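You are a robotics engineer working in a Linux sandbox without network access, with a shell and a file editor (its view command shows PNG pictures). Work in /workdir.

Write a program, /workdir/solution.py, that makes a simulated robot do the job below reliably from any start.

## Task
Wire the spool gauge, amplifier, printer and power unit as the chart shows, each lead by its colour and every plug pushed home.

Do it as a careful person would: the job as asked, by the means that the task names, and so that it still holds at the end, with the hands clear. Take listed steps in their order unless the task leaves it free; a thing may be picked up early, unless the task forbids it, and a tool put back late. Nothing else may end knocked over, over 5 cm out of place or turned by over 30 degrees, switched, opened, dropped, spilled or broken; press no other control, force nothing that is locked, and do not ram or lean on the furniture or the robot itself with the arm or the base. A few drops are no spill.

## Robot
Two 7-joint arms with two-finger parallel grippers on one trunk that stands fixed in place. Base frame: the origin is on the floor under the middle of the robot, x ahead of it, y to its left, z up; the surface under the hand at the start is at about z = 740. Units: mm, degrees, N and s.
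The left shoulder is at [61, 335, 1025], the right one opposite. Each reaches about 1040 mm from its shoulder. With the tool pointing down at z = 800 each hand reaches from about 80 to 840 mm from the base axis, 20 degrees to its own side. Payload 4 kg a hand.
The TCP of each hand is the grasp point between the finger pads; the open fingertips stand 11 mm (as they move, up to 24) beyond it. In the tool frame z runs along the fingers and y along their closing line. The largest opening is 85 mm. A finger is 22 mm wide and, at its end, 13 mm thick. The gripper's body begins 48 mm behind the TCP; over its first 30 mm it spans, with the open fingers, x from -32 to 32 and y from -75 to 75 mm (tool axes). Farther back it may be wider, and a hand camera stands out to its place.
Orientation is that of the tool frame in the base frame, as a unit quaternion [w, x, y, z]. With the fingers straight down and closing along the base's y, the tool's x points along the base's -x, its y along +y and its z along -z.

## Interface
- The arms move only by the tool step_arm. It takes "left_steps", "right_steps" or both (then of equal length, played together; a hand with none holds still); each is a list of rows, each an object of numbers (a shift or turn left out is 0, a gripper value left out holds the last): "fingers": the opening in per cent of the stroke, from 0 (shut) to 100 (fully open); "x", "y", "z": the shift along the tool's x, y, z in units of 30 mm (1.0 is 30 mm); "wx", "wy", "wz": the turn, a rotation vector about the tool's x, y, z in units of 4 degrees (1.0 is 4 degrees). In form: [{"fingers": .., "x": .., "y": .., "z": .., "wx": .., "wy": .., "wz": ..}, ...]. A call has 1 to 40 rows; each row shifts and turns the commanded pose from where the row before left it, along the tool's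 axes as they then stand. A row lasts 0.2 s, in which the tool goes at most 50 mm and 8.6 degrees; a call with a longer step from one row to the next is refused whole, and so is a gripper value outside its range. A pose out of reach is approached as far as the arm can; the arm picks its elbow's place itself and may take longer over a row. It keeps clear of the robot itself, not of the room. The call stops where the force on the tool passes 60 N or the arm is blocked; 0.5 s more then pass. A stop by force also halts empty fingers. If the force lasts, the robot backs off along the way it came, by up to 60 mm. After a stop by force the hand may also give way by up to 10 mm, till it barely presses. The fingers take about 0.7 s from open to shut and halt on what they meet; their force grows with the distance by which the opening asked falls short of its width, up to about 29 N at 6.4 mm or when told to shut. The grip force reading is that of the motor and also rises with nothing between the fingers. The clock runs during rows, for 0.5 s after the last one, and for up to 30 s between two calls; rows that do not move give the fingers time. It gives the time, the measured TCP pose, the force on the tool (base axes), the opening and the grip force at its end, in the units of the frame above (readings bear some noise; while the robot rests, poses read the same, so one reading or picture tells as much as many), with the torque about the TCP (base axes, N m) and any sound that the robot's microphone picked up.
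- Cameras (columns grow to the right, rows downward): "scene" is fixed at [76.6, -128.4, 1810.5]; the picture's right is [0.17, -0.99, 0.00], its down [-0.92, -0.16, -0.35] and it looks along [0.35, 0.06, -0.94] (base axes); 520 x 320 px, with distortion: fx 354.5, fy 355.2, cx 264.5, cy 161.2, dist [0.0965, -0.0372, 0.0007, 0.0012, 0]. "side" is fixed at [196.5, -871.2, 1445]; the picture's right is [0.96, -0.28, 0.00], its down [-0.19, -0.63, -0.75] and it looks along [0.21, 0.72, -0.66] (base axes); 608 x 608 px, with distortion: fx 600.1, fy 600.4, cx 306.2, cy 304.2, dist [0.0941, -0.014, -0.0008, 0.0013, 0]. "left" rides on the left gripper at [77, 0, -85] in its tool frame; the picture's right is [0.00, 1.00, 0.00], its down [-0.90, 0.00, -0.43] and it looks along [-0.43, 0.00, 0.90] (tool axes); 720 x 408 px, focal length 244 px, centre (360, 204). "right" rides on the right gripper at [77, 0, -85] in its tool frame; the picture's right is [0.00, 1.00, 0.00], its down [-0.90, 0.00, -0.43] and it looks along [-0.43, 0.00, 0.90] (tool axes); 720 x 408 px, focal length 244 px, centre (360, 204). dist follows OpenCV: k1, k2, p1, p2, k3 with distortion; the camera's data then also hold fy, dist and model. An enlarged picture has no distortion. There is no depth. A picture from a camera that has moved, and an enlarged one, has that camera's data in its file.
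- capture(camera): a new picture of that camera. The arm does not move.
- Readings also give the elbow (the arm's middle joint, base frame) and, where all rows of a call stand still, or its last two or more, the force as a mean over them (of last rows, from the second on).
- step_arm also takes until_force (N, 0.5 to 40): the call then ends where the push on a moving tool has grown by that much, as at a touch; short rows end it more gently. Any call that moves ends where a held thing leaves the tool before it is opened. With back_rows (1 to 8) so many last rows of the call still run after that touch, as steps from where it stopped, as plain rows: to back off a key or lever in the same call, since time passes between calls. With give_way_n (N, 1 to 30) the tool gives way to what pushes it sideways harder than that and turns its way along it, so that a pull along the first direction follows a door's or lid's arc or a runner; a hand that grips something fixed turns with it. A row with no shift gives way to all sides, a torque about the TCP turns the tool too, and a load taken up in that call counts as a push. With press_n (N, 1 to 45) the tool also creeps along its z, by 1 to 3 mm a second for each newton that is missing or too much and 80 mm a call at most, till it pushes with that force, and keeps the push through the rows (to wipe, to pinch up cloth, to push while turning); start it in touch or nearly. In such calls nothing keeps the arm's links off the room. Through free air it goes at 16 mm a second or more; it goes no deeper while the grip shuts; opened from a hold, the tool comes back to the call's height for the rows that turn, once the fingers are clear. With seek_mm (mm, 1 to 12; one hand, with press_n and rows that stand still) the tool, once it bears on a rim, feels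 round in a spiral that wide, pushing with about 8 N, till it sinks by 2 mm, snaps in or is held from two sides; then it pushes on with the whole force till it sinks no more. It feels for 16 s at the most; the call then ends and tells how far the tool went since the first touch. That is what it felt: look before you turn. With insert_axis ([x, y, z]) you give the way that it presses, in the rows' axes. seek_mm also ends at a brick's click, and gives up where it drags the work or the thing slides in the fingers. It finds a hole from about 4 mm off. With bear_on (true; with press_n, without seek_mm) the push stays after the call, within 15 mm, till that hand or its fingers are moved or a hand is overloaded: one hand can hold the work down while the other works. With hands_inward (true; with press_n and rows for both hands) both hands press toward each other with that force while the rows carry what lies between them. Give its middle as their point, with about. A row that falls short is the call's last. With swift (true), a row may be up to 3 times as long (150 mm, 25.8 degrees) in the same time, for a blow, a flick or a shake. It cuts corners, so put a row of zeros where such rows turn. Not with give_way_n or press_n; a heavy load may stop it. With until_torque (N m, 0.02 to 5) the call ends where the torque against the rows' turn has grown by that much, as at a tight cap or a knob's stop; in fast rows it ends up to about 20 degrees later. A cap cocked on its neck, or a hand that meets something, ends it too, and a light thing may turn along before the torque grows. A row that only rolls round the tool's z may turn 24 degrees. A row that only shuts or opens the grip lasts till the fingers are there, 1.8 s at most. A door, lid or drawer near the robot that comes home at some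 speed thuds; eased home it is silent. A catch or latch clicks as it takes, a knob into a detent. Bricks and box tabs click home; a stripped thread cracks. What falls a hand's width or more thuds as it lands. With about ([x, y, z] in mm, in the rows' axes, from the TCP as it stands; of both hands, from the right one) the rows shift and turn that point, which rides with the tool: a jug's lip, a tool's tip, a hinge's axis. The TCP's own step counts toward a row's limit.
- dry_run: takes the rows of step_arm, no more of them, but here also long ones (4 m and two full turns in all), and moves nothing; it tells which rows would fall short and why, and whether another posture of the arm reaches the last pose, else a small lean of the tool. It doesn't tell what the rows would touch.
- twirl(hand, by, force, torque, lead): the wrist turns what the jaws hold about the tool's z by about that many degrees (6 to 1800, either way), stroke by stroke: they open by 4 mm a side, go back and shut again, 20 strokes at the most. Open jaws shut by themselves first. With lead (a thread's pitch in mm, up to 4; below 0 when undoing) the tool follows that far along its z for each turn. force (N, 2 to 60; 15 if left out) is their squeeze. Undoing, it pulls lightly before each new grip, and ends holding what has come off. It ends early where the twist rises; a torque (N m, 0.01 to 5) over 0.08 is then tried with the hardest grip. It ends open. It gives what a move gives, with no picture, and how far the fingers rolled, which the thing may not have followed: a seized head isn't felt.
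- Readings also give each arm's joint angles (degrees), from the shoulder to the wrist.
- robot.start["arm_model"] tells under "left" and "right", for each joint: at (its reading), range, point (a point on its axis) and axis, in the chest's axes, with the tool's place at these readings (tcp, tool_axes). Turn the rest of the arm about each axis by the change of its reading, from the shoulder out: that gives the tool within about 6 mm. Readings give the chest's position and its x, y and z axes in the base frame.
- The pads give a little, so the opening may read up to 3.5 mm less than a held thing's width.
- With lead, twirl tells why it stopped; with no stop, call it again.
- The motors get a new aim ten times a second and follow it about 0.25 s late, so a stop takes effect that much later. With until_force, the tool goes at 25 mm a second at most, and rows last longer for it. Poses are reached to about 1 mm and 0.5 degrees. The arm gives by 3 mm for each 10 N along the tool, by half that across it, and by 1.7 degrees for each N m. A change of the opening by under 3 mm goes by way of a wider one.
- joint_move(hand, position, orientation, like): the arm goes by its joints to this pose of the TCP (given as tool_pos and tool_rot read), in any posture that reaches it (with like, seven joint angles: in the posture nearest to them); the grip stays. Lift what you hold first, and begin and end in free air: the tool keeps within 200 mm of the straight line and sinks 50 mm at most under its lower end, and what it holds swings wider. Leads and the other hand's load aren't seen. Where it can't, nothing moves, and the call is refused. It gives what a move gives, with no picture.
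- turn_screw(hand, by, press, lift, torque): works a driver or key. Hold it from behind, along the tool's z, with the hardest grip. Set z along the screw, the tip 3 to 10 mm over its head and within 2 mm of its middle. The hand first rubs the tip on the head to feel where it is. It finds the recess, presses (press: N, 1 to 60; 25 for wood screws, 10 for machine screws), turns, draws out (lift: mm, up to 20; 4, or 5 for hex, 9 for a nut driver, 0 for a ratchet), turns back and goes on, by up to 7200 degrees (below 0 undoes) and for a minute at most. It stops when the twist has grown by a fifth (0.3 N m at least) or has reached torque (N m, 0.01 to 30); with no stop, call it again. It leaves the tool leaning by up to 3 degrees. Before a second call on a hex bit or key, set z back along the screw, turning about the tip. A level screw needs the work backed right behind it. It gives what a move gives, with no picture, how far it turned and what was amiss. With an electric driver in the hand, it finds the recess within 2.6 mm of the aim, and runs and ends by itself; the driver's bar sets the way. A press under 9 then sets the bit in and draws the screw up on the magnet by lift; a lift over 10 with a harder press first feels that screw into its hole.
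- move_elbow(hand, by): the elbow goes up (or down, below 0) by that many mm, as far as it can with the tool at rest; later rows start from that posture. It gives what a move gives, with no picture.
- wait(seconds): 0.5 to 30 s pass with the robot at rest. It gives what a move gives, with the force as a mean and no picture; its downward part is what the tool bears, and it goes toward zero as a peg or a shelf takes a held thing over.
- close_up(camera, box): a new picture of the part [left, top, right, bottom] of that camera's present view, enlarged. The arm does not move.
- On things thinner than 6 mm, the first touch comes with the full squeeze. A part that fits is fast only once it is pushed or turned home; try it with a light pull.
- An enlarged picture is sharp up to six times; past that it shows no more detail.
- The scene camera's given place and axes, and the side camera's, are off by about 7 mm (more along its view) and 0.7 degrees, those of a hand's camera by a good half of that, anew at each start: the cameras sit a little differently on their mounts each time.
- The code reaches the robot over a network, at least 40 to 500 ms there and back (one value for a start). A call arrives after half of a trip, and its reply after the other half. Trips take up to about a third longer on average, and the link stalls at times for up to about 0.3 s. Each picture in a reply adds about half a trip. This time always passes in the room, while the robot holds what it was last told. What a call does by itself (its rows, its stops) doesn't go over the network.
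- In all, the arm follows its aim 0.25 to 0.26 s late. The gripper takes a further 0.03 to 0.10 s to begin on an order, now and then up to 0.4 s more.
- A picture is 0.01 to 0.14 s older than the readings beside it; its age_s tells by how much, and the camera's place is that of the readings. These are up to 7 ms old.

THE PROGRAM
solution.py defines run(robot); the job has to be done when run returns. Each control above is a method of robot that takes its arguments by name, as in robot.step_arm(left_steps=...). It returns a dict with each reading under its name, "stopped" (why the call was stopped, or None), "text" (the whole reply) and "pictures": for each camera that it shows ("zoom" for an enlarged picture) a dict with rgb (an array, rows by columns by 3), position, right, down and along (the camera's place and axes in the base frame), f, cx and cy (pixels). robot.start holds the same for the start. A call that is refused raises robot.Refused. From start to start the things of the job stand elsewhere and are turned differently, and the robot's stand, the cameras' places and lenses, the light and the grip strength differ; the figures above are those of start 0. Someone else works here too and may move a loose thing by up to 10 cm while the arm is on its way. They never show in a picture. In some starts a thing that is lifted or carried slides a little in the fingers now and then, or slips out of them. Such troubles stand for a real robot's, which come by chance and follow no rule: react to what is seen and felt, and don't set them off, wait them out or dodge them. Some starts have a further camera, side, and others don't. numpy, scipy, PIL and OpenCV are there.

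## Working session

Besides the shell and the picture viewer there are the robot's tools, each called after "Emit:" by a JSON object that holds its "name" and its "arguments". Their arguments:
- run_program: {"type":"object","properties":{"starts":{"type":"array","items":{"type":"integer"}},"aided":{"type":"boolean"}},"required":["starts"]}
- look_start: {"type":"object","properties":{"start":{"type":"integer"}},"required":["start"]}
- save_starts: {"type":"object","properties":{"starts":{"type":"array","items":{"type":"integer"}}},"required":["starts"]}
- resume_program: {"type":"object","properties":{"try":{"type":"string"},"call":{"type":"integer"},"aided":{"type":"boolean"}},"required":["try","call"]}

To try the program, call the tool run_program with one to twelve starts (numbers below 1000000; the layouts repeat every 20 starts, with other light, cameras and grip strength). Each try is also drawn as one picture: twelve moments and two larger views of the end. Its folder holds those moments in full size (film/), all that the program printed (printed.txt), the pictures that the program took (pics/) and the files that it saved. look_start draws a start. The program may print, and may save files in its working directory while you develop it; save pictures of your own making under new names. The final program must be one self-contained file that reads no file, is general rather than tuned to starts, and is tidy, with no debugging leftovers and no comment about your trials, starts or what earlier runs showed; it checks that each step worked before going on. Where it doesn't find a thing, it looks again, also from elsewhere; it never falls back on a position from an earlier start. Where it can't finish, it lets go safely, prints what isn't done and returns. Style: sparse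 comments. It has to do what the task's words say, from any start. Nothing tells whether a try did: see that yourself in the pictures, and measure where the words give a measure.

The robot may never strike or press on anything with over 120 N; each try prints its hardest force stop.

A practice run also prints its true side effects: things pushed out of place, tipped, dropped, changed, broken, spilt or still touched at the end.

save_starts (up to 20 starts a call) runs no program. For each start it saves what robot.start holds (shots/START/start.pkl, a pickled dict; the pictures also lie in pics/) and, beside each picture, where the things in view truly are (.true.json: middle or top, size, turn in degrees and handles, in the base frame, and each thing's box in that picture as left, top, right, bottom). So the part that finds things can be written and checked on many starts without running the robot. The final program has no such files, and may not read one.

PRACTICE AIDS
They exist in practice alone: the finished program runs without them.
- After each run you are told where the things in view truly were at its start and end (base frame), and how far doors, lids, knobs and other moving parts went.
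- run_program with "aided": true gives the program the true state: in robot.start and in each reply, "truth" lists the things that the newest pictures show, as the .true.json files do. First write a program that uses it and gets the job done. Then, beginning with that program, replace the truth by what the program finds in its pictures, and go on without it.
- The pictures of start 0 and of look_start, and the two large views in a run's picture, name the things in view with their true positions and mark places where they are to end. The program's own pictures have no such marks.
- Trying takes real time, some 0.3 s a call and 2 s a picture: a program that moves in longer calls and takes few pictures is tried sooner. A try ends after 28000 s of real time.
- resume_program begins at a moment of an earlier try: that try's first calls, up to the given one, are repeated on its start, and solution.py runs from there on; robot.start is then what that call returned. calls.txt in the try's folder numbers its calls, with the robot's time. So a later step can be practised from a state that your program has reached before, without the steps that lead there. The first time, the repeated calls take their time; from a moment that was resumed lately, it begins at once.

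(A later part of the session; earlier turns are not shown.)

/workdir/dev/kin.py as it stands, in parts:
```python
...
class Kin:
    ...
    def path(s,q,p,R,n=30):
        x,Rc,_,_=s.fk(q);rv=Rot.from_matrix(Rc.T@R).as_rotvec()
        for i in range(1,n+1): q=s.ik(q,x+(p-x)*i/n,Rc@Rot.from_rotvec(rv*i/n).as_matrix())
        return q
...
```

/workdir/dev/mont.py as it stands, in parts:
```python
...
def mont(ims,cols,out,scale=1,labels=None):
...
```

View /workdir/v/a.png

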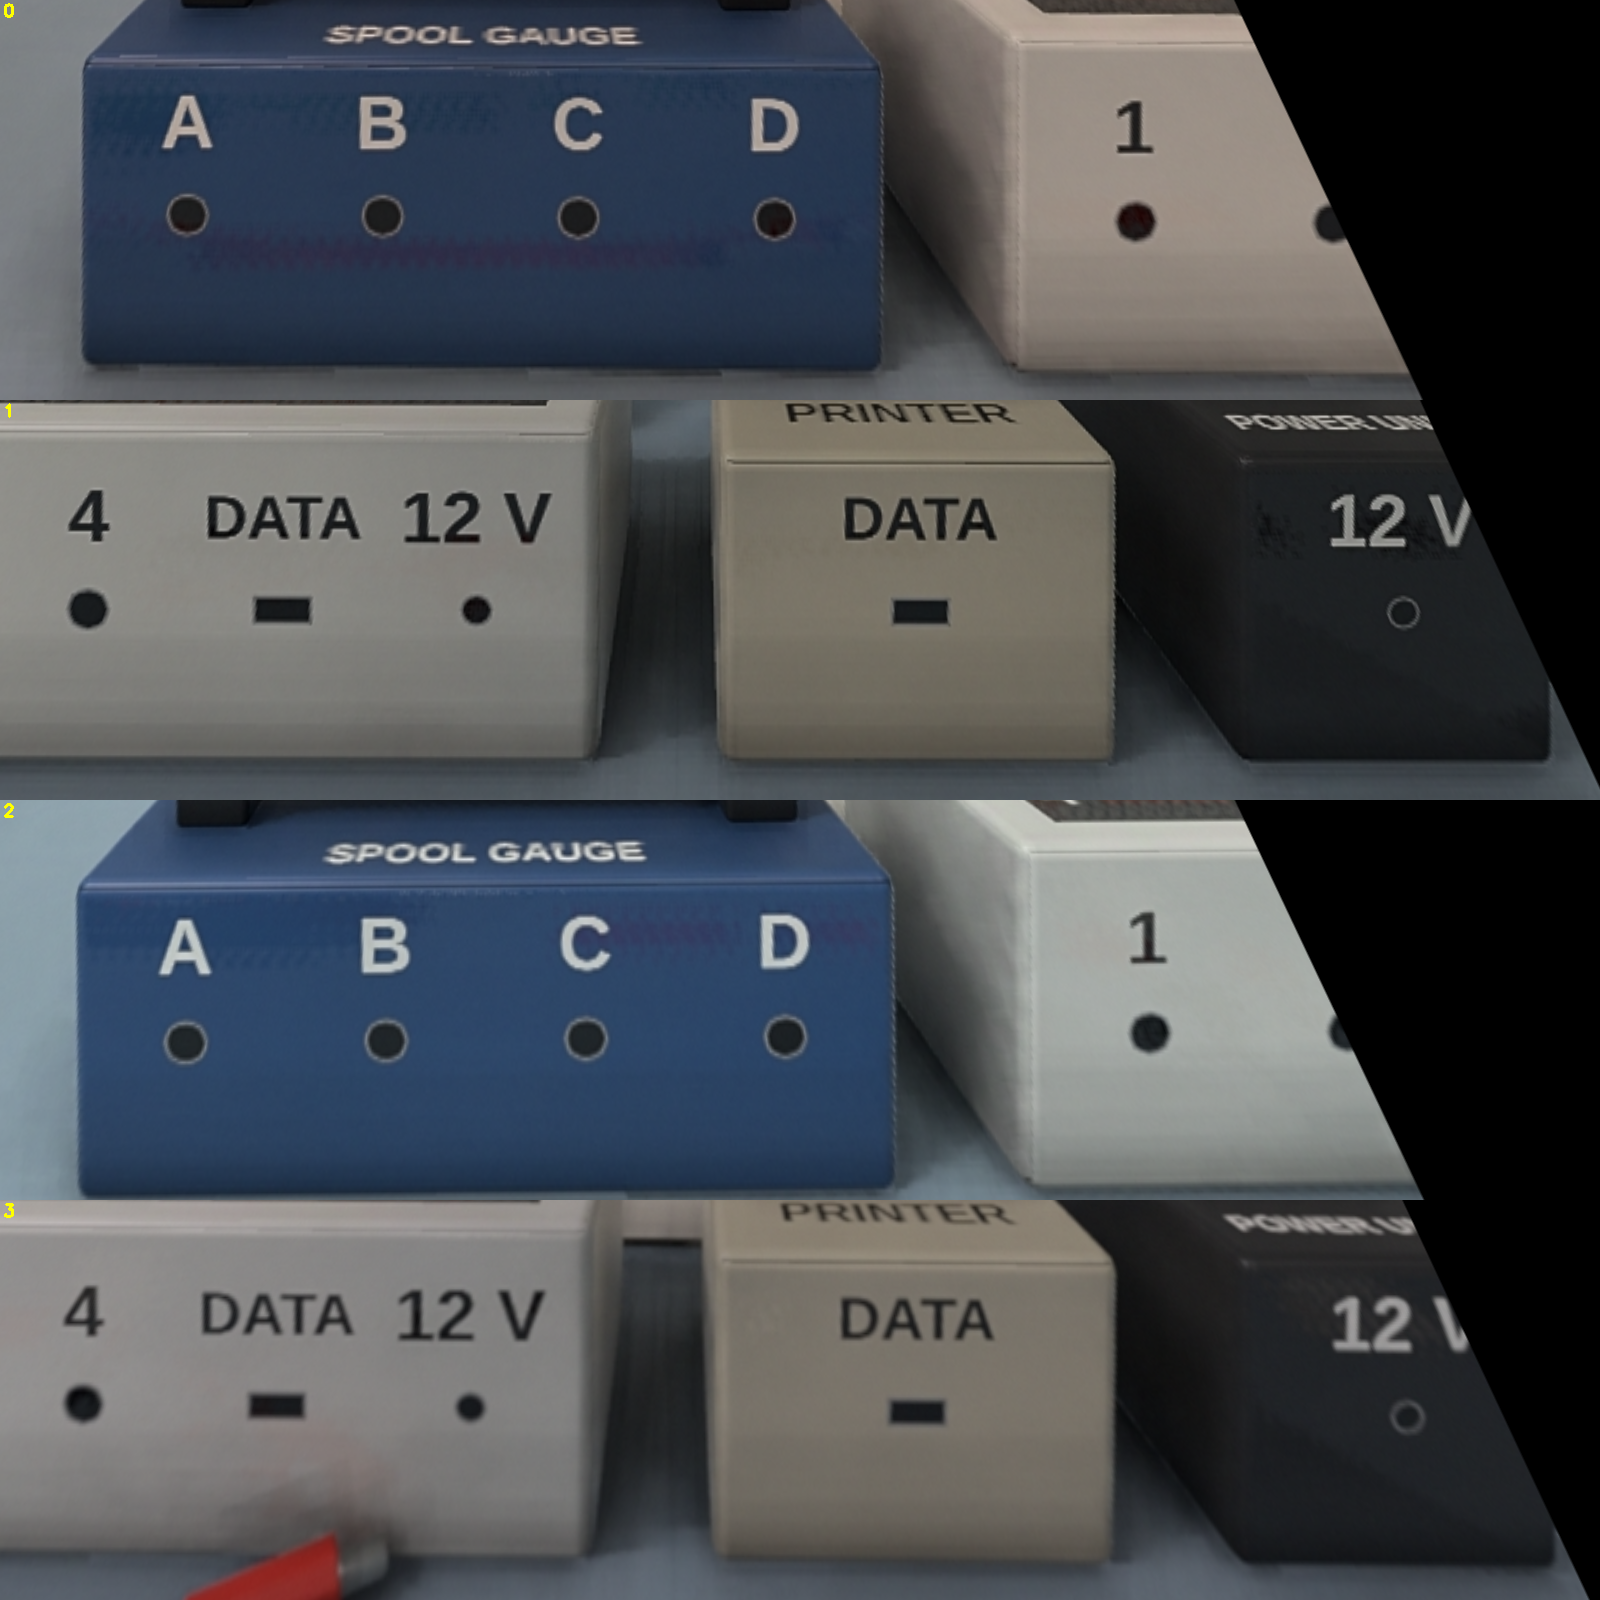

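```bash
cd /workdir; mkdir -p src; cat > src/a_head.py <<'E'
"""Wires the spool gauge, amplifier, printer and power unit as the chart shows.

Units: mm, degrees, N. A heading is the turn about the vertical, from base +x.
"""
import cv2
import numpy as np
from scipy import ndimage
from scipy.optimize import least_squares, linear_sum_assignment
from scipy.spatial.transform import Rotation

UP = np.array([0.0, 0.0, 1.0])
SIDES = {"left": 1, "right": -1}
ROUGH_TABLE_Z = 740.0

SOCKET_HEIGHT = 41.0
SOCKET_PITCH = 48.0
UNIT_HEIGHT = 86.0
# Per unit: its sockets from left to right, and the half width of its face.
UNITS = {
    "amplifier": ({"1": "round", "2": "round", "3": "round", "4": "round",
                   "DATA": "flat", "12 V": "small"}, 152.0),
    "gauge": ({"A": "round", "B": "round", "C": "round", "D": "round"}, 99.0),
    "printer": ({"DATA": "flat"}, 50.0),
    "power unit": ({"12 V": "small"}, 41.0),
}
# Shade of the hole and of its bright rim, relative to the unit's face.
SOCKET_SHADES = {"amplifier": (-1.0, 0.0), "gauge": (-1.0, 0.7),
                 "printer": (-1.0, 0.1), "power unit": (-0.1, 1.0)}


# ---------------------------------------------------------------- geometry

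def unit(v):
    v = np.asarray(v, float)
    return v / np.linalg.norm(v, axis=-1, keepdims=True)


def wrap(angle):
    return (angle + 180.0) % 360.0 - 180.0


def ahead(heading):
    return np.array([np.cos(np.radians(heading)), np.sin(np.radians(heading)), 0.0])


def frame(heading, pitch=0.0, roll=0.0):
    """Axes forward, left, up; a positive pitch lifts the forward axis."""
    return Rotation.from_euler("ZYX", [heading, -pitch, roll], degrees=True).as_matrix()


def tool_axes(heading, tilt=0.0, roll=0.0):
    """Fingers down, leaning forward by tilt, with the camera behind them."""
    return frame(heading, 0.0, roll) @ frame(0.0, tilt) @ np.diag([-1.0, 1.0, -1.0])


class View:
    """A picture with its camera; fix is a correction of the camera's mount."""

    def __init__(self, picture, box=None, fix=None):
        self.picture, self.box = picture, box
        self.rgb = picture["rgb"]
        self.f = picture["f"]
        self.centre = np.array([picture["cx"], picture["cy"]], float)
        axes = np.array([picture[k] for k in ("right", "down", "along")], float).T
        self.position = np.array(picture["position"], float)
        if fix is not None:
            self.position = self.position + axes @ fix[:3]
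            axes = axes @ Rotation.from_rotvec(fix[3:], degrees=True).as_matrix()
        self.axes = axes

    def project(self, points):
        d = (np.asarray(points, float) - self.position) @ self.axes
        return self.centre - 0.5 + self.f * d[..., :2] / np.maximum(d[..., 2:], 1e-3)

    def sample(self, image, points):
        uv = np.clip(self.project(points), -9, 9999).astype(np.float32)
        return cv2.remap(image, uv[..., 0], uv[..., 1], cv2.INTER_LINEAR,
                         borderMode=cv2.BORDER_REPLICATE)

    def shows(self, points, margin=1):
        uv = self.project(points)
        size = np.array(self.rgb.shape[1::-1])
        return np.all((uv >= margin) & (uv < size - 1 - margin), -1)

    def clear(self, points):
        """In the picture, and beside or above where the fingers can be."""
        d = (np.asarray(points, float) - self.position) @ self.axes
        u, v = np.abs(d[..., 0]), d[..., 1]
        depth = d[..., 2]
        free = (v < 0.1 * depth) | ((u > 0.72 * depth) & (v < 0.42 * depth))
        return self.shows(points) & free

E
cat > src/b_units.py <<'E'

# ------------------------------------------------------------------- units

def socket_offsets(name):
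    labels = list(UNITS[name][0])
    return {s: SOCKET_PITCH * ((len(labels) - 1) / 2 - i) for i, s in enumerate(labels)}


class Station:
    """The units, each with the middle of its row of sockets, and the row's heading."""

    def __init__(self, middles, heading):
        self.middles, self.heading = middles, heading
        self.axes = frame(heading)
        self.table_z = middles["amplifier"][2] - SOCKET_HEIGHT

    def socket(self, name, label):
        return self.middles[name] + self.axes[:, 1] * socket_offsets(name)[label]

    def world(self, local):
        """From axes at the amplifier's middle, on the table."""
        origin = self.middles["amplifier"] - UP * SOCKET_HEIGHT
        return origin + np.asarray(local, float) @ self.axes.T

    def local(self, points):
        return (np.asarray(points, float) - self.world([0, 0, 0])) @ self.axes

    def clearance(self, points):
        """Distance of points from the nearest unit."""
        p = self.local(points)
        out = np.full(p.shape[:-1], np.inf)
        for name, middle in self.middles.items():
            m = self.local(middle)
            top = UNIT_HEIGHT + np.clip(p[..., 0] - m[0] - 15, 0, 70)
            gaps = np.stack([m[0] - p[..., 0], np.abs(p[..., 1] - m[1]) - UNITS[name][1],
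                             p[..., 2] - top], -1)
            outside = np.linalg.norm(np.maximum(gaps, 0), axis=-1)
            out = np.minimum(out, outside + np.minimum(gaps.max(-1), 0))
        return out


def find_amplifier(view):
    """Looks for six evenly spaced dark holes in a light face."""
    red = view.rgb[..., 0].astype(np.float32)
    step = 2.0
    x, y = np.meshgrid(np.arange(420, 820, step), np.arange(-650, 500, step), indexing="ij")
    grid = np.stack([x, y, np.full_like(x, ROUGH_TABLE_Z + SOCKET_HEIGHT)], -1)
    around = np.min([view.sample(red, grid + [0, 13 * np.cos(a), 13 * np.sin(a)])
                     for a in np.arange(8) * np.pi / 4], 0)
    hole = np.clip((around - view.sample(red, grid)) / np.median(red), 0, 0.5)
    hole = cv2.dilate(hole * view.shows(grid), np.ones((3, 3)))
    best = (0.0, None)
    for heading in np.arange(-12, 12.1, 1.5):
        row = [ndimage.shift(hole, np.round(-offset * frame(heading)[:2, 1] / step), order=0)
               for offset in socket_offsets("amplifier").values()]
        score = cv2.GaussianBlur((np.mean(row, 0) + np.min(row, 0)) / 2, (0, 0), 1)
        if score.max() > best[0]:
            middle = grid[np.unravel_index(score.argmax(), score.shape)]
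            best = (score.max(), Station({"amplifier": middle}, heading))
    return best[1] if best[0] > 0.15 else None


def socket_template(name, label, step):
    y, z = np.meshgrid(*[np.arange(-11, 11.01, step)] * 2)
    outside = {"round": np.hypot(y, z) - 4.6, "small": np.hypot(y, z) - 3.4,
               "flat": np.maximum(np.abs(y) - 6.9, np.abs(z) - 2.95)}[UNITS[name][0][label]]
    hole, rim = SOCKET_SHADES[name]
    within = [np.clip(0.5 - (outside - d) / step, 0, 1) for d in (0.0, 0.7)]
    shades = hole * within[0] + rim * (within[1] - within[0])
    return cv2.GaussianBlur(shades.astype(np.float32), (0, 0), 0.45 / step)


def socket_scores(view, name, label, middle, heading, half_width, half_height, step):
    """How well each point of the face around middle looks like that socket."""
    y, z = np.meshgrid(np.arange(-half_width - 11, half_width + 11.01, step),
                       np.arange(-half_height - 11, half_height + 11.01, step))
    grid = middle + y[..., None] * frame(heading)[:, 1] + z[..., None] * UP
    face = view.sample(view.rgb.max(2).astype(np.float32), grid)
    score = cv2.matchTemplate(face, socket_template(name, label, step), cv2.TM_CCOEFF_NORMED)
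    edge = round(11 / step)
    seen = cv2.erode(view.clear(grid).astype(np.uint8), np.ones((edge + 1, edge + 1)))
    inner = np.s_[edge:edge + score.shape[0], edge:edge + score.shape[1]]
    return score * seen[inner], grid[inner]


def find_unit(views, station, name):
    """Looks along the row, beside the units already known, for this unit's sockets."""
    step, best = 0.5, (0.55, None)
    offsets = socket_offsets(name)
    for view in views:
        score, grid = socket_scores(view, name, next(iter(offsets)), station.middles["amplifier"],
                                    station.heading, 600, 14, step)
        score = cv2.dilate(score, np.ones((7, 9)))
        score = np.mean([np.roll(score, -round(o / step), 1) for o in offsets.values()], 0)
        for other, middle in station.middles.items():
            gap = np.abs((grid - middle) @ station.axes[:, 1])
            score[gap < UNITS[name][1] + UNITS[other][1] - 10] = 0
        if score.max() > best[0]:
            point = grid[score >= score.max() - 1e-6].mean(0)
            ray = point - view.position
            level = station.middles["amplifier"][2]
            best = (score.max(), view.position + ray * (level - view.position[2]) / ray[2])
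    return best[1]


def measure_socket(view, station, name, label, reach):
    """The socket's pixel in this view, or None."""
    score, grid = socket_scores(view, name, label, station.socket(name, label),
                                station.heading, reach, reach, 0.25)
    if score.max() < (0.6 if name == "power unit" else 0.72):
        return None
    weight = np.maximum(score - (score.max() - 0.06), 0)
    if max(weight[[0, -1]].max(), weight[:, [0, -1]].max()) > 0:
        return None
    return view.project((grid * weight[..., None]).sum((0, 1)) / weight.sum())


def calibrate(shots, station):
    """Fits the units' places and both camera mounts to the sockets in (side, picture) shots."""
    names = list(station.middles)

    def unpack(v):
        middles = {n: np.array([*v[14 + 2 * i:16 + 2 * i], v[13]]) for i, n in enumerate(names)}
        return Station(middles, v[12]), {"left": v[:6], "right": v[6:12]}

    def errors(v, marks):
        model, fixes = unpack(v)
        out = [(v - guess) / spread]
        for (side, picture), seen in zip(shots, marks):
            view = View(picture, fixes[side])
            for key, pixel in seen.items():
                point = model.socket(*key)
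                mm_per_pixel = np.linalg.norm(point - view.position) / view.f
                out.append((view.project(point) - pixel) * mm_per_pixel / 0.15)
        return np.concatenate(out)

    guess = np.concatenate([np.zeros(12), [station.heading, ROUGH_TABLE_Z + SOCKET_HEIGHT]]
                           + [station.middles[n][:2] for n in names])
    spread = np.array([3, 3, 3, 0.4, 0.4, 0.4] * 2 + [3, 3] + [30] * 2 * len(names))
    values = guess
    for reach in (14, 4):
        model, fixes = unpack(values)
        marks = []
        for side, picture in shots:
            view = View(picture, fixes[side])
            found = {(n, s): measure_socket(view, model, n, s, reach) for n in names
                     for s in UNITS[n][0] if view.clear(model.socket(n, s))}
            marks.append({key: pixel for key, pixel in found.items() if pixel is not None})
        fit = least_squares(errors, values, args=(marks,), loss="soft_l1", f_scale=2.0)
        values = fit.x
    doubt = np.sqrt(np.diag(np.linalg.inv(fit.jac.T @ fit.jac)))
    return *unpack(values), doubt, fit.fun[len(guess):] * 0.15, marks

E
sed -i 's/def __init__(self, picture, box=None, fix=None):/def __init__(self, picture, fix=None):/; s/self.picture, self.box = picture, box/self.picture = picture/' src/a_head.py
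cat > dev/m6.py <<'E'
exec(open('src/a_head.py').read()+open('src/b_units.py').read())
import pickle,time
np.set_printoptions(precision=2,suppress=True,linewidth=170)
for s in(1,7,12,14):
    S=pickle.load(open(f'runs/005_start{s}/S.pkl','rb'));t=time.time()
    st=find_amplifier(View(S['first']));print(s,st.middles,st.heading,time.time()-t)
    for n in list(UNITS)[1:]:
        st.middles[n]=find_unit([View(S['v0left']),View(S['v0right'])],st,n)
    print(st.middles,time.time()-t)
    m,f,d,r,marks=calibrate([(h,S[f'v{k}{h}']) for k in range(3) for h in SIDES],st)
    print(m.middles,m.heading,'\n',f,'\n',d,'\n',np.std(r),np.abs(r).max(),[len(k) for k in marks],time.time()-t)
E
python3 dev/m6.py
```

```text
1 {'amplifier': array([ 592., -108.,  781.])} 0.0 0.29354000091552734
{'amplifier': array([ 592., -108.,  781.]), 'gauge': array([584.04, 178.48, 781.  ]), 'printer': array([ 593.29, -338.89,  781.  ]), 'power unit': array([ 593.29, -458.2 ,  781.  ])} 0.8652393817901611
{'amplifier': array([ 589.61, -104.9 ,  780.32]), 'gauge': array([589.25, 175.92, 780.32]), 'printer': array([ 589.15, -336.22,  780.32]), 'power unit': array([ 589.13, -457.92,  780.32])} 0.0003553802948751658 
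 {'left': array([-2.12,  2.18, -0.31, -0.15, -0.17, -0.  ]), 'right': array([ 5.68, -7.29, -5.74, -1.11, -0.56,  0.01])} 
 [0.4  0.69 0.32 0.13 0.08 0.04 0.61 0.89 0.53 0.19 0.13 0.05 0.04 0.29 0.13 0.19 0.1  0.09 0.19 0.23 0.46 0.66] 
 0.2474710706020834 0.9334313672148563 [6, 6, 4, 4, 5, 3] 2.551255941390991
7 {'amplifier': array([ 540., -152.,  781.])} 0.0 0.2604866027832031
{'amplifier': array([ 540., -152.,  781.]), 'gauge': array([533.85, 126.59, 781.  ]), 'printer': array([ 540.63, -380.22,  781.  ]), 'power unit': array([ 541.26, -498.22,  781.  ])} 0.8078672885894775
{'amplifier': array([ 538.98, -154.74,  780.57]), 'gauge': array([540.34, 125.01, 780.57]), 'printer': array([ 538.15, -384.21,  780.57]), 'power unit': array([ 537.64, -503.35,  780.57])} -0.24480689436553213 
 {'left': array([ 1.55,  2.04, -0.47, -0.37, -0.81,  0.42]), 'right': array([-2.83,  0.36, -4.89,  0.3 , -0.11,  0.31])} 
 [0.35 0.63 0.28 0.12 0.07 0.03 0.51 0.6  0.43 0.12 0.11 0.05 0.04 0.25 0.11 0.14 0.09 0.09 0.16 0.17 0.41 0.59] 
 0.08688184591628174 0.3314753401526945 [6, 6, 4, 4, 5, 3] 2.3961193561553955
12 {'amplifier': array([694., -52., 781.])} 0.0 0.258587121963501
{'amplifier': array([694., -52., 781.]), 'gauge': array([691.45, 224.89, 781.  ]), 'printer': array([ 692.75, -285.13,  781.  ]), 'power unit': array([ 692.75, -406.81,  781.  ])} 0.7840135097503662
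{'amplifier': array([689.61, -54.41, 780.22]), 'gauge': array([690.4 , 226.13, 780.22]), 'printer': array([ 688.77, -285.13,  780.22]), 'power unit': array([ 688.37, -405.97,  780.22])} -0.19662193565796918 
 {'left': array([ 1.75, -1.21,  4.  ,  0.07, -0.14, -0.23]), 'right': array([ 2.04, -4.08,  0.44, -0.2 , -0.6 , -0.05])} 
 [0.48 0.65 0.29 0.12 0.1  0.04 0.58 0.61 0.4  0.12 0.13 0.06 0.04 0.28 0.13 0.16 0.09 0.09 0.17 0.16 0.46 0.57] 
 0.07495985165993953 0.16831968426969204 [5, 5, 4, 4, 5, 3] 2.2250936031341553
14 {'amplifier': array([ 646., -204.,  781.])} 0.0 0.2552053928375244
{'amplifier': array([ 646., -204.,  781.]), 'gauge': array([634.24,  74.11, 781.  ]), 'printer': array([ 642.82, -434.48,  781.  ]), 'power unit': array([ 640.96, -556.59,  781.  ])} 0.7921493053436279
{'amplifier': array([ 639.88, -205.28,  780.62]), 'gauge': array([639.48,  75.82, 780.62]), 'printer': array([ 639.31, -436.43,  780.62]), 'power unit': array([ 639.28, -558.04,  780.62])} -0.020578153932764683 
 {'left': array([ 3.34,  3.63,  4.51,  0.3 , -0.23,  0.36]), 'right': array([-1.26, -2.83,  1.57,  0.01, -0.35, -0.42])} 
 [0.58 0.75 0.35 0.14 0.13 0.05 0.73 0.95 0.56 0.21 0.16 0.07 0.04 0.31 0.15 0.2  0.12 0.09 0.21 0.23 0.54 0.74] 
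 0.22083735126108953 0.6460108571073242 [5, 5, 4, 4, 5, 2] 2.3192992210388184
```

```bash
cd /workdir; cat > dev/m7.py <<'E'
exec(open('src/a_head.py').read()+open('src/b_units.py').read())
import pickle,time,json,glob
np.set_printoptions(precision=2,suppress=True,linewidth=170)
D={}
for s in range(20):
    st=pickle.load(open(f'shots/{s}/start.pkl','rb'))
    for h in SIDES:
        T=json.load(open(f'shots/{s}/pics/000_{h}.true.json'))['things'];v=View(st['pictures'][h])
        L=np.log(v.rgb.astype(np.float32)+8)
        for t in T:
            if 'plug' in t['name']: c=np.array(t['centre'],float)
            elif 'black' in t['name']:
                a,b=np.array(sorted(set(map(tuple,t['corners']))));c=a+unit(a-b)*23
            else: continue
            if not v.clear(c) or not v.shows(c,25): continue
            u,w=v.project(c).round().astype(int)
            ring=L[max(0,w-25):w+26,u-25:u+26].reshape(-1,3);bg=np.median(ring,0)
            p=L[w-6:w+7,u-6:u+7].reshape(-1,3)-bg
            n=t['name'].split()[0]
            key={'white':p.sum(1),'black':-p.sum(1)}.get(n,p.std(1))
            q=p[np.argsort(-key)[:25]].mean(0)
            D.setdefault(n,[]).append([q[0]-q[1],q[2]-q[1],q.mean(),q.max()]);D.setdefault('table',[]).append([bg[0]-bg[1],bg[2]-bg[1],bg.mean(),0])
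for n,a in D.items(): print(n,len(a),'\n',np.percentile(a,[0,10,50,90,100],axis=0).T)
E
python3 dev/m7.py
```

```text
red 66 
 [[ 1.01  1.14  1.25  1.39  1.6 ]
 [-0.26 -0.22 -0.17 -0.12 -0.09]
 [-1.49 -0.99 -0.67 -0.53 -0.43]
 [-0.41 -0.03  0.22  0.34  0.43]]
table 335 
 [[-0.21 -0.15 -0.1  -0.05  0.03]
 [-0.09  0.02  0.05  0.1   0.15]
 [ 4.33  4.61  4.83  5.07  5.22]
 [ 0.    0.    0.    0.    0.  ]]
yellow 52 
 [[ 0.27  0.28  0.3   0.33  0.36]
 [-2.25 -1.95 -1.58 -1.31 -1.16]
 [-0.99 -0.7  -0.46 -0.28 -0.09]
 [-0.23  0.11  0.27  0.43  0.53]]
green 71 
 [[-1.06 -0.78 -0.66 -0.59  0.08]
 [-0.71 -0.65 -0.59 -0.52 -0.4 ]
 [-1.83 -1.03 -0.73 -0.55 -0.44]
 [-1.26 -0.64 -0.32 -0.13 -0.05]]
white 65 
 [[ 0.06  0.09  0.11  0.12  0.13]
 [-0.11 -0.1  -0.09 -0.08 -0.06]
 [ 0.29  0.32  0.38  0.42  0.46]
 [ 0.37  0.42  0.48  0.52  0.56]]
black 32 
 [[-0.03  0.01  0.05  0.09  0.2 ]
 [-0.05 -0.04 -0.03  0.01  0.02]
 [-2.04 -1.47 -1.28 -1.11 -0.94]
 [-2.02 -1.44 -1.24 -1.05 -0.89]]
blue 49 
 [[-0.83 -0.58 -0.47 -0.38 -0.28]
 [ 0.52  0.56  0.59  0.65  0.81]
 [-1.46 -0.99 -0.65 -0.51 -0.44]
 [-0.66 -0.39 -0.11  0.03  0.07]]
```

```bash
cd /workdir; cat > src/c_plugs.py <<'E'

# ------------------------------------------------------------------- plugs

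# Per colour: log(R/G), log(B/G) and log brightness, relative to the table.
COLOURS = {"red": (1.25, -0.17, 0), "yellow": (0.3, -1.55, 0), "green": (-0.66, -0.59, 0),
           "blue": (-0.47, 0.59, 0), "white": (0.11, -0.09, 0.36), "black": (0.05, -0.03, -1.25)}
PLUG_KINDS = {"white": "flat", "black": "small"}
# Per kind: half width and half height of the body, and the length of its pin.
PLUG_SIZES = {"round": (7.9, 7.7, 11.0), "small": (5.9, 5.8, 9.0), "flat": (9.0, 6.0, 9.0)}
BODY = 15.0  # half length of a plug's body; its middle is the plug's origin, x points at the pin
BOOT = 12.0
CABLE = 2.0


def plug_size(colour):
    return PLUG_SIZES[PLUG_KINDS.get(colour, "round")]


def tones(rgb):
    r, g, b = np.moveaxis(np.log(rgb.astype(np.float32) + 8), -1, 0)
    return np.stack([r - g, b - g, (r + g + b) / 3], -1)


def likeness(tone, colour):
    """From 0 (table, or another colour) to 1, for tones relative to the table."""
    target = np.array(COLOURS[colour], np.float32)
    if colour in PLUG_KINDS:
        amount = tone[..., 2] / target[2]
        stray = np.linalg.norm(tone[..., :2] - target[:2], axis=-1)
        return np.clip(2 * amount - 0.5, 0, 1) * np.clip(2 - stray / 0.2, 0, 1)
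    size = np.linalg.norm(target)
    amount = tone @ target / size ** 2
    stray = np.abs(tone[..., 0] * target[1] - tone[..., 1] * target[0]) / size ** 2
    return np.clip(2 * amount - 0.35 - 3 * np.maximum(stray - 0.2 * np.abs(amount), 0), 0, 1)


def blur(image, sigma):
    """A wide blur, worked out at a coarser scale."""
    small = cv2.resize(image, None, fx=0.25, fy=0.25, interpolation=cv2.INTER_AREA)
    return cv2.resize(cv2.GaussianBlur(small, (0, 0), sigma / 4), image.shape[1::-1])


class Map:
    """The table from above: for each cell, how much it looks like each lead."""

    def __init__(self, views, station, low, high, step=1.0):
        self.station, self.low, self.step = station, np.array(low, float), step
        x, y = np.meshgrid(np.arange(low[0], high[0], step), np.arange(low[1], high[1], step),
                           indexing="ij")
        grid = station.world(np.stack([x, y, np.full_like(x, 6.0)], -1))
        tone = np.zeros(grid.shape, np.float32)
        steepness = np.zeros(x.shape)
        self.table = np.zeros(x.shape, bool)
        open_ground = (x < -6) | (station.clearance(grid[-1:]) > 45)
        for view in views:
            seen = view.clear(grid) & open_ground
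            if seen.sum() < 100:
                continue
            own = view.sample(tones(view.rgb), grid)
            middle = seen & (x > -300) & (np.abs(y) < 500)
            base = np.median(own[middle if middle.sum() > 100 else seen][::7], 0)
            for _ in range(2):
                off = own - base
                bare = seen & (np.linalg.norm(off[..., :2], axis=-1) < 0.09) \
                    & (np.abs(off[..., 2]) < 0.3)
                weight = bare.astype(np.float32)
                base = base + blur(off * weight[..., None], 25 / step) \
                    / (blur(weight, 25 / step)[..., None] + 0.02)
            steep = -unit(grid - view.position)[..., 2] * seen
            better = steep > steepness
            tone[better], steepness[better] = (own - base)[better], steep[better]
            self.table[better] = bare[better]
        self.seen = steepness > 0
        self.layers = {c: likeness(tone, c) * self.seen for c in COLOURS}
        self.tone = tone

    def cells(self, points):
        return (self.station.local(points)[..., :2] - self.low) / self.step

    def point(self, cell, height=0.0):
        return self.station.world([*(self.low + np.asarray(cell) * self.step), height])

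    def at(self, layer, points):
        cells = np.moveaxis(self.cells(points), -1, 0)
        return ndimage.map_coordinates(layer.astype(np.float32, copy=False), cells, order=1)

    def plugs(self, colour):
        """Likely plugs of this colour as (score, middle, heading), the best first."""
        layer = self.layers[colour]
        half, height, _ = plug_size(colour)
        thick = cv2.GaussianBlur(layer, (0, 0), 0.7 * half / self.step)
        peaks = (thick > 0.42) & (thick == cv2.dilate(thick, np.ones((13, 13))))
        peaks &= blur(layer, 16 / self.step) < 0.5
        cells = np.argwhere(peaks)
        cells = cells[np.argsort(-thick[peaks])][:12]

        def patch(xs, ys):
            return np.array([(x, y, 0) for x in xs for y in ys], float)
        parts = [(patch(np.linspace(-12, 12, 7), [-0.6 * half, 0, 0.6 * half]), 0.8),
                 (patch([19, 22, 25], [-0.7 * half, 0, 0.7 * half]), -0.3),
                 (patch([30, 35, 40], [-2, 2]), -0.15),
                 (patch(np.linspace(-12, 12, 5), [-half - 5, half + 5]), -0.5),
                 (patch([-21, -25], [-half, half]), -0.2),
                 (patch([-19, -23, -27, -32, -37], [0]), 0.25)]
        offsets = np.concatenate([p for p, _ in parts])
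        weights = np.concatenate([np.full(len(p), w / len(p)) for p, w in parts])
        headings = np.arange(-180, 180, 5.0)
        turned = np.array([offsets @ frame(h).T for h in headings])
        shifts = patch(np.arange(-9, 9.1, 1.5), np.arange(-9, 9.1, 1.5))
        found = []
        for cell in cells:
            middles = self.point(cell, height) + shifts
            score = self.at(layer, middles[:, None, None] + turned) @ weights
            i, k = np.unravel_index(score.argmax(), score.shape)
            found.append((score[i, k], middles[i], headings[k]))
        found.sort(key=lambda f: -f[0])
        return [f for i, f in enumerate(found) if f[0] > 0.45
                and all(np.linalg.norm(f[1] - g[1]) > 14 for g in found[:i])]

E
cat > dev/m8.py <<'E'
exec(open('src/a_head.py').read()+open('src/b_units.py').read()+open('src/c_plugs.py').read())
import pickle,time,sys
sys.path.insert(0,'dev');from mont import mont
np.set_printoptions(precision=1,suppress=True,linewidth=170)
BGR={'red':(0,0,255),'yellow':(0,255,255),'green':(0,200,0),'blue':(255,80,0),'white':(255,255,255),'black':(255,0,255)}
def draw(M):
    im=np.zeros(M.seen.shape+(3,),np.float32)+(M.seen*30+M.table*30)[...,None]
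    for c,l in M.layers.items(): im+=l[...,None]*BGR[c]
    return np.clip(im,0,255).astype(np.uint8)
ims=[]
for s in(1,7,12,14):
    S=pickle.load(open(f'runs/005_start{s}/S.pkl','rb'))
    st=find_amplifier(View(S['first']))
    for n in list(UNITS)[1:]: st.middles[n]=find_unit([View(S['v0left']),View(S['v0right'])],st,n)
    m,f,d,r,marks=calibrate([(h,S[f'v{k}{h}']) for k in range(3) for h in SIDES],st)
    t=time.time();M=Map([View(S['w'+h],f[h]) for h in SIDES],m,(-400,-680),(30,680),1.25);t1=time.time();im=draw(M)
    for c in COLOURS:
        o=[]
        for sc,p,h in M.plugs(c):
            a=M.cells(p)[::-1];b=M.cells(p+ahead(h)*30)[::-1];cv2.arrowedLine(im,tuple(a.astype(int)),tuple(b.astype(int)),(0,128,255),1)
            T=[t for t in S['truth'] if t['name']==c+' plug']
            if T: T=min(T,key=lambda t:np.linalg.norm(p-t['centre']));o.append('%.2f %s %d'%(sc,(p-T['centre'])[:2],wrap(h-T['yaw']-90)))
            else: o.append('%.2f'%sc)
        print(s,c,' | '.join(o))
    print(t1-t,time.time()-t1)
    ims.append(im[::-1,::-1])
mont(ims,1,'v/a.png')
E
python3 dev/m8.py
```

```text
1 red 1.05 [1.4 2.6] -1 | 1.05 [ 3.6 -1.4] -2
1 yellow 1.03 [2.6 0.8] -3 | 1.02 [0.4 3.1] -3
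1 green 1.05 [-1.6  3.6] 1 | 1.05 [8.4 1.6] 2 | 0.60 [-9.1 49.8] 172
1 blue 1.05 [ 0.6 -5.4] -3 | 1.02 [-0.1  0.3] 2
1 white 1.05 [-1.4  1.1] -1 | 1.05 [ 2.4 -3.4] -1 | 0.70 [-133.4  151.8] 179 | 0.60 [145.4 421.8] -91 | 0.60 [113.6 424.6] 179 | 0.58 [-141.4   41.8] 164 | 0.57 [-131.9 -213.4] -176 | 0.53 [-130.4 -185.2] -16 | 0.52 [-130.6  410.8] -6 | 0.50 [  3.9 462.6] -1
1 black 0.84 | 0.73 | 0.72 | 0.63 | 0.61 | 0.50 | 0.49 | 0.48 | 0.47 | 0.46 | 0.46
0.46505117416381836 2.6679153442382812
7 red 1.05 [ 2.1 -2.3] 0 | 1.05 [-1.5 -1.3] 0
7 yellow 1.01 [-2.1  0.9] -3 | 0.99 [0.3 0.6] 2
7 green 1.05 [-0.6  0.8] -1 | 1.05 [2.4 1.3] 1
7 blue 1.05 [-0.5  0.4] 0 | 1.05 [ 1.3 -1.8] 0 | 0.75 [ 50.3 399.7] -180
7 white 1.05 [-0.2 -1.6] 3 | 1.02 [1.5 0. ] -3 | 0.70 [-100.5  457. ] -83 | 0.58 [-226.2  408.8] 117 | 0.50 [-275.9  -46.6] -172
7 black 1.04 | 1.03 | 0.85 | 0.71 | 0.70 | 0.68 | 0.68 | 0.67 | 0.66 | 0.66 | 0.59 | 0.55
0.3968067169189453 1.9929490089416504
12 red 1.05 [2.9 1.5] -3 | 1.05 [-0.3  0.3] -3
12 yellow 1.05 [-0.4  1.4] 0 | 1.04 [ 0.3 -0.8] 0
12 green 1.05 [-0.1 -1.5] 0 | 1.05 [1.8 0.1] 0
12 blue 1.05 [-2.3 -5.2] -2 | 1.05 [ 0.1 -0.9] -2 | 0.75 [139.9 468.9] 173
12 white 1.05 [-1.9 -3.4] -2 | 1.03 [ 0.2 -4.4] -2 | 0.49 [ -3.9 552.9] -2
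12 black 0.97 | 0.92 | 0.65 | 0.60 | 0.50 | 0.49 | 0.49 | 0.48 | 0.47
0.3817102909088135 1.7427921295166016
14 red 1.05 [-1.7  2.5] 0 | 1.02 [ 1.6 -0.3] -1
14 yellow 1.04 [ 0.3 -1.9] 0 | 1.02 [0. 2.] -1
14 green 1.05 [ 1.5 -1.2] 0 | 1.05 [0.5 1.3] -2
14 blue 1.05 [-4.1 -2.2] 1 | 1.05 [ 0.5 -5.7] 0 | 0.76 [140.1 529.3] 166
14 white 1.05 [ 4.2 -8. ] 5 | 1.01 [ 0.1 -0.7] 0 | 0.54 [-124.4  601.8] -5
14 black 0.98 | 0.96 | 0.61 | 0.56 | 0.48 | 0.48 | 0.47 | 0.47 | 0.47 | 0.47 | 0.46 | 0.45
0.5246577262878418 2.6520185470581055
```

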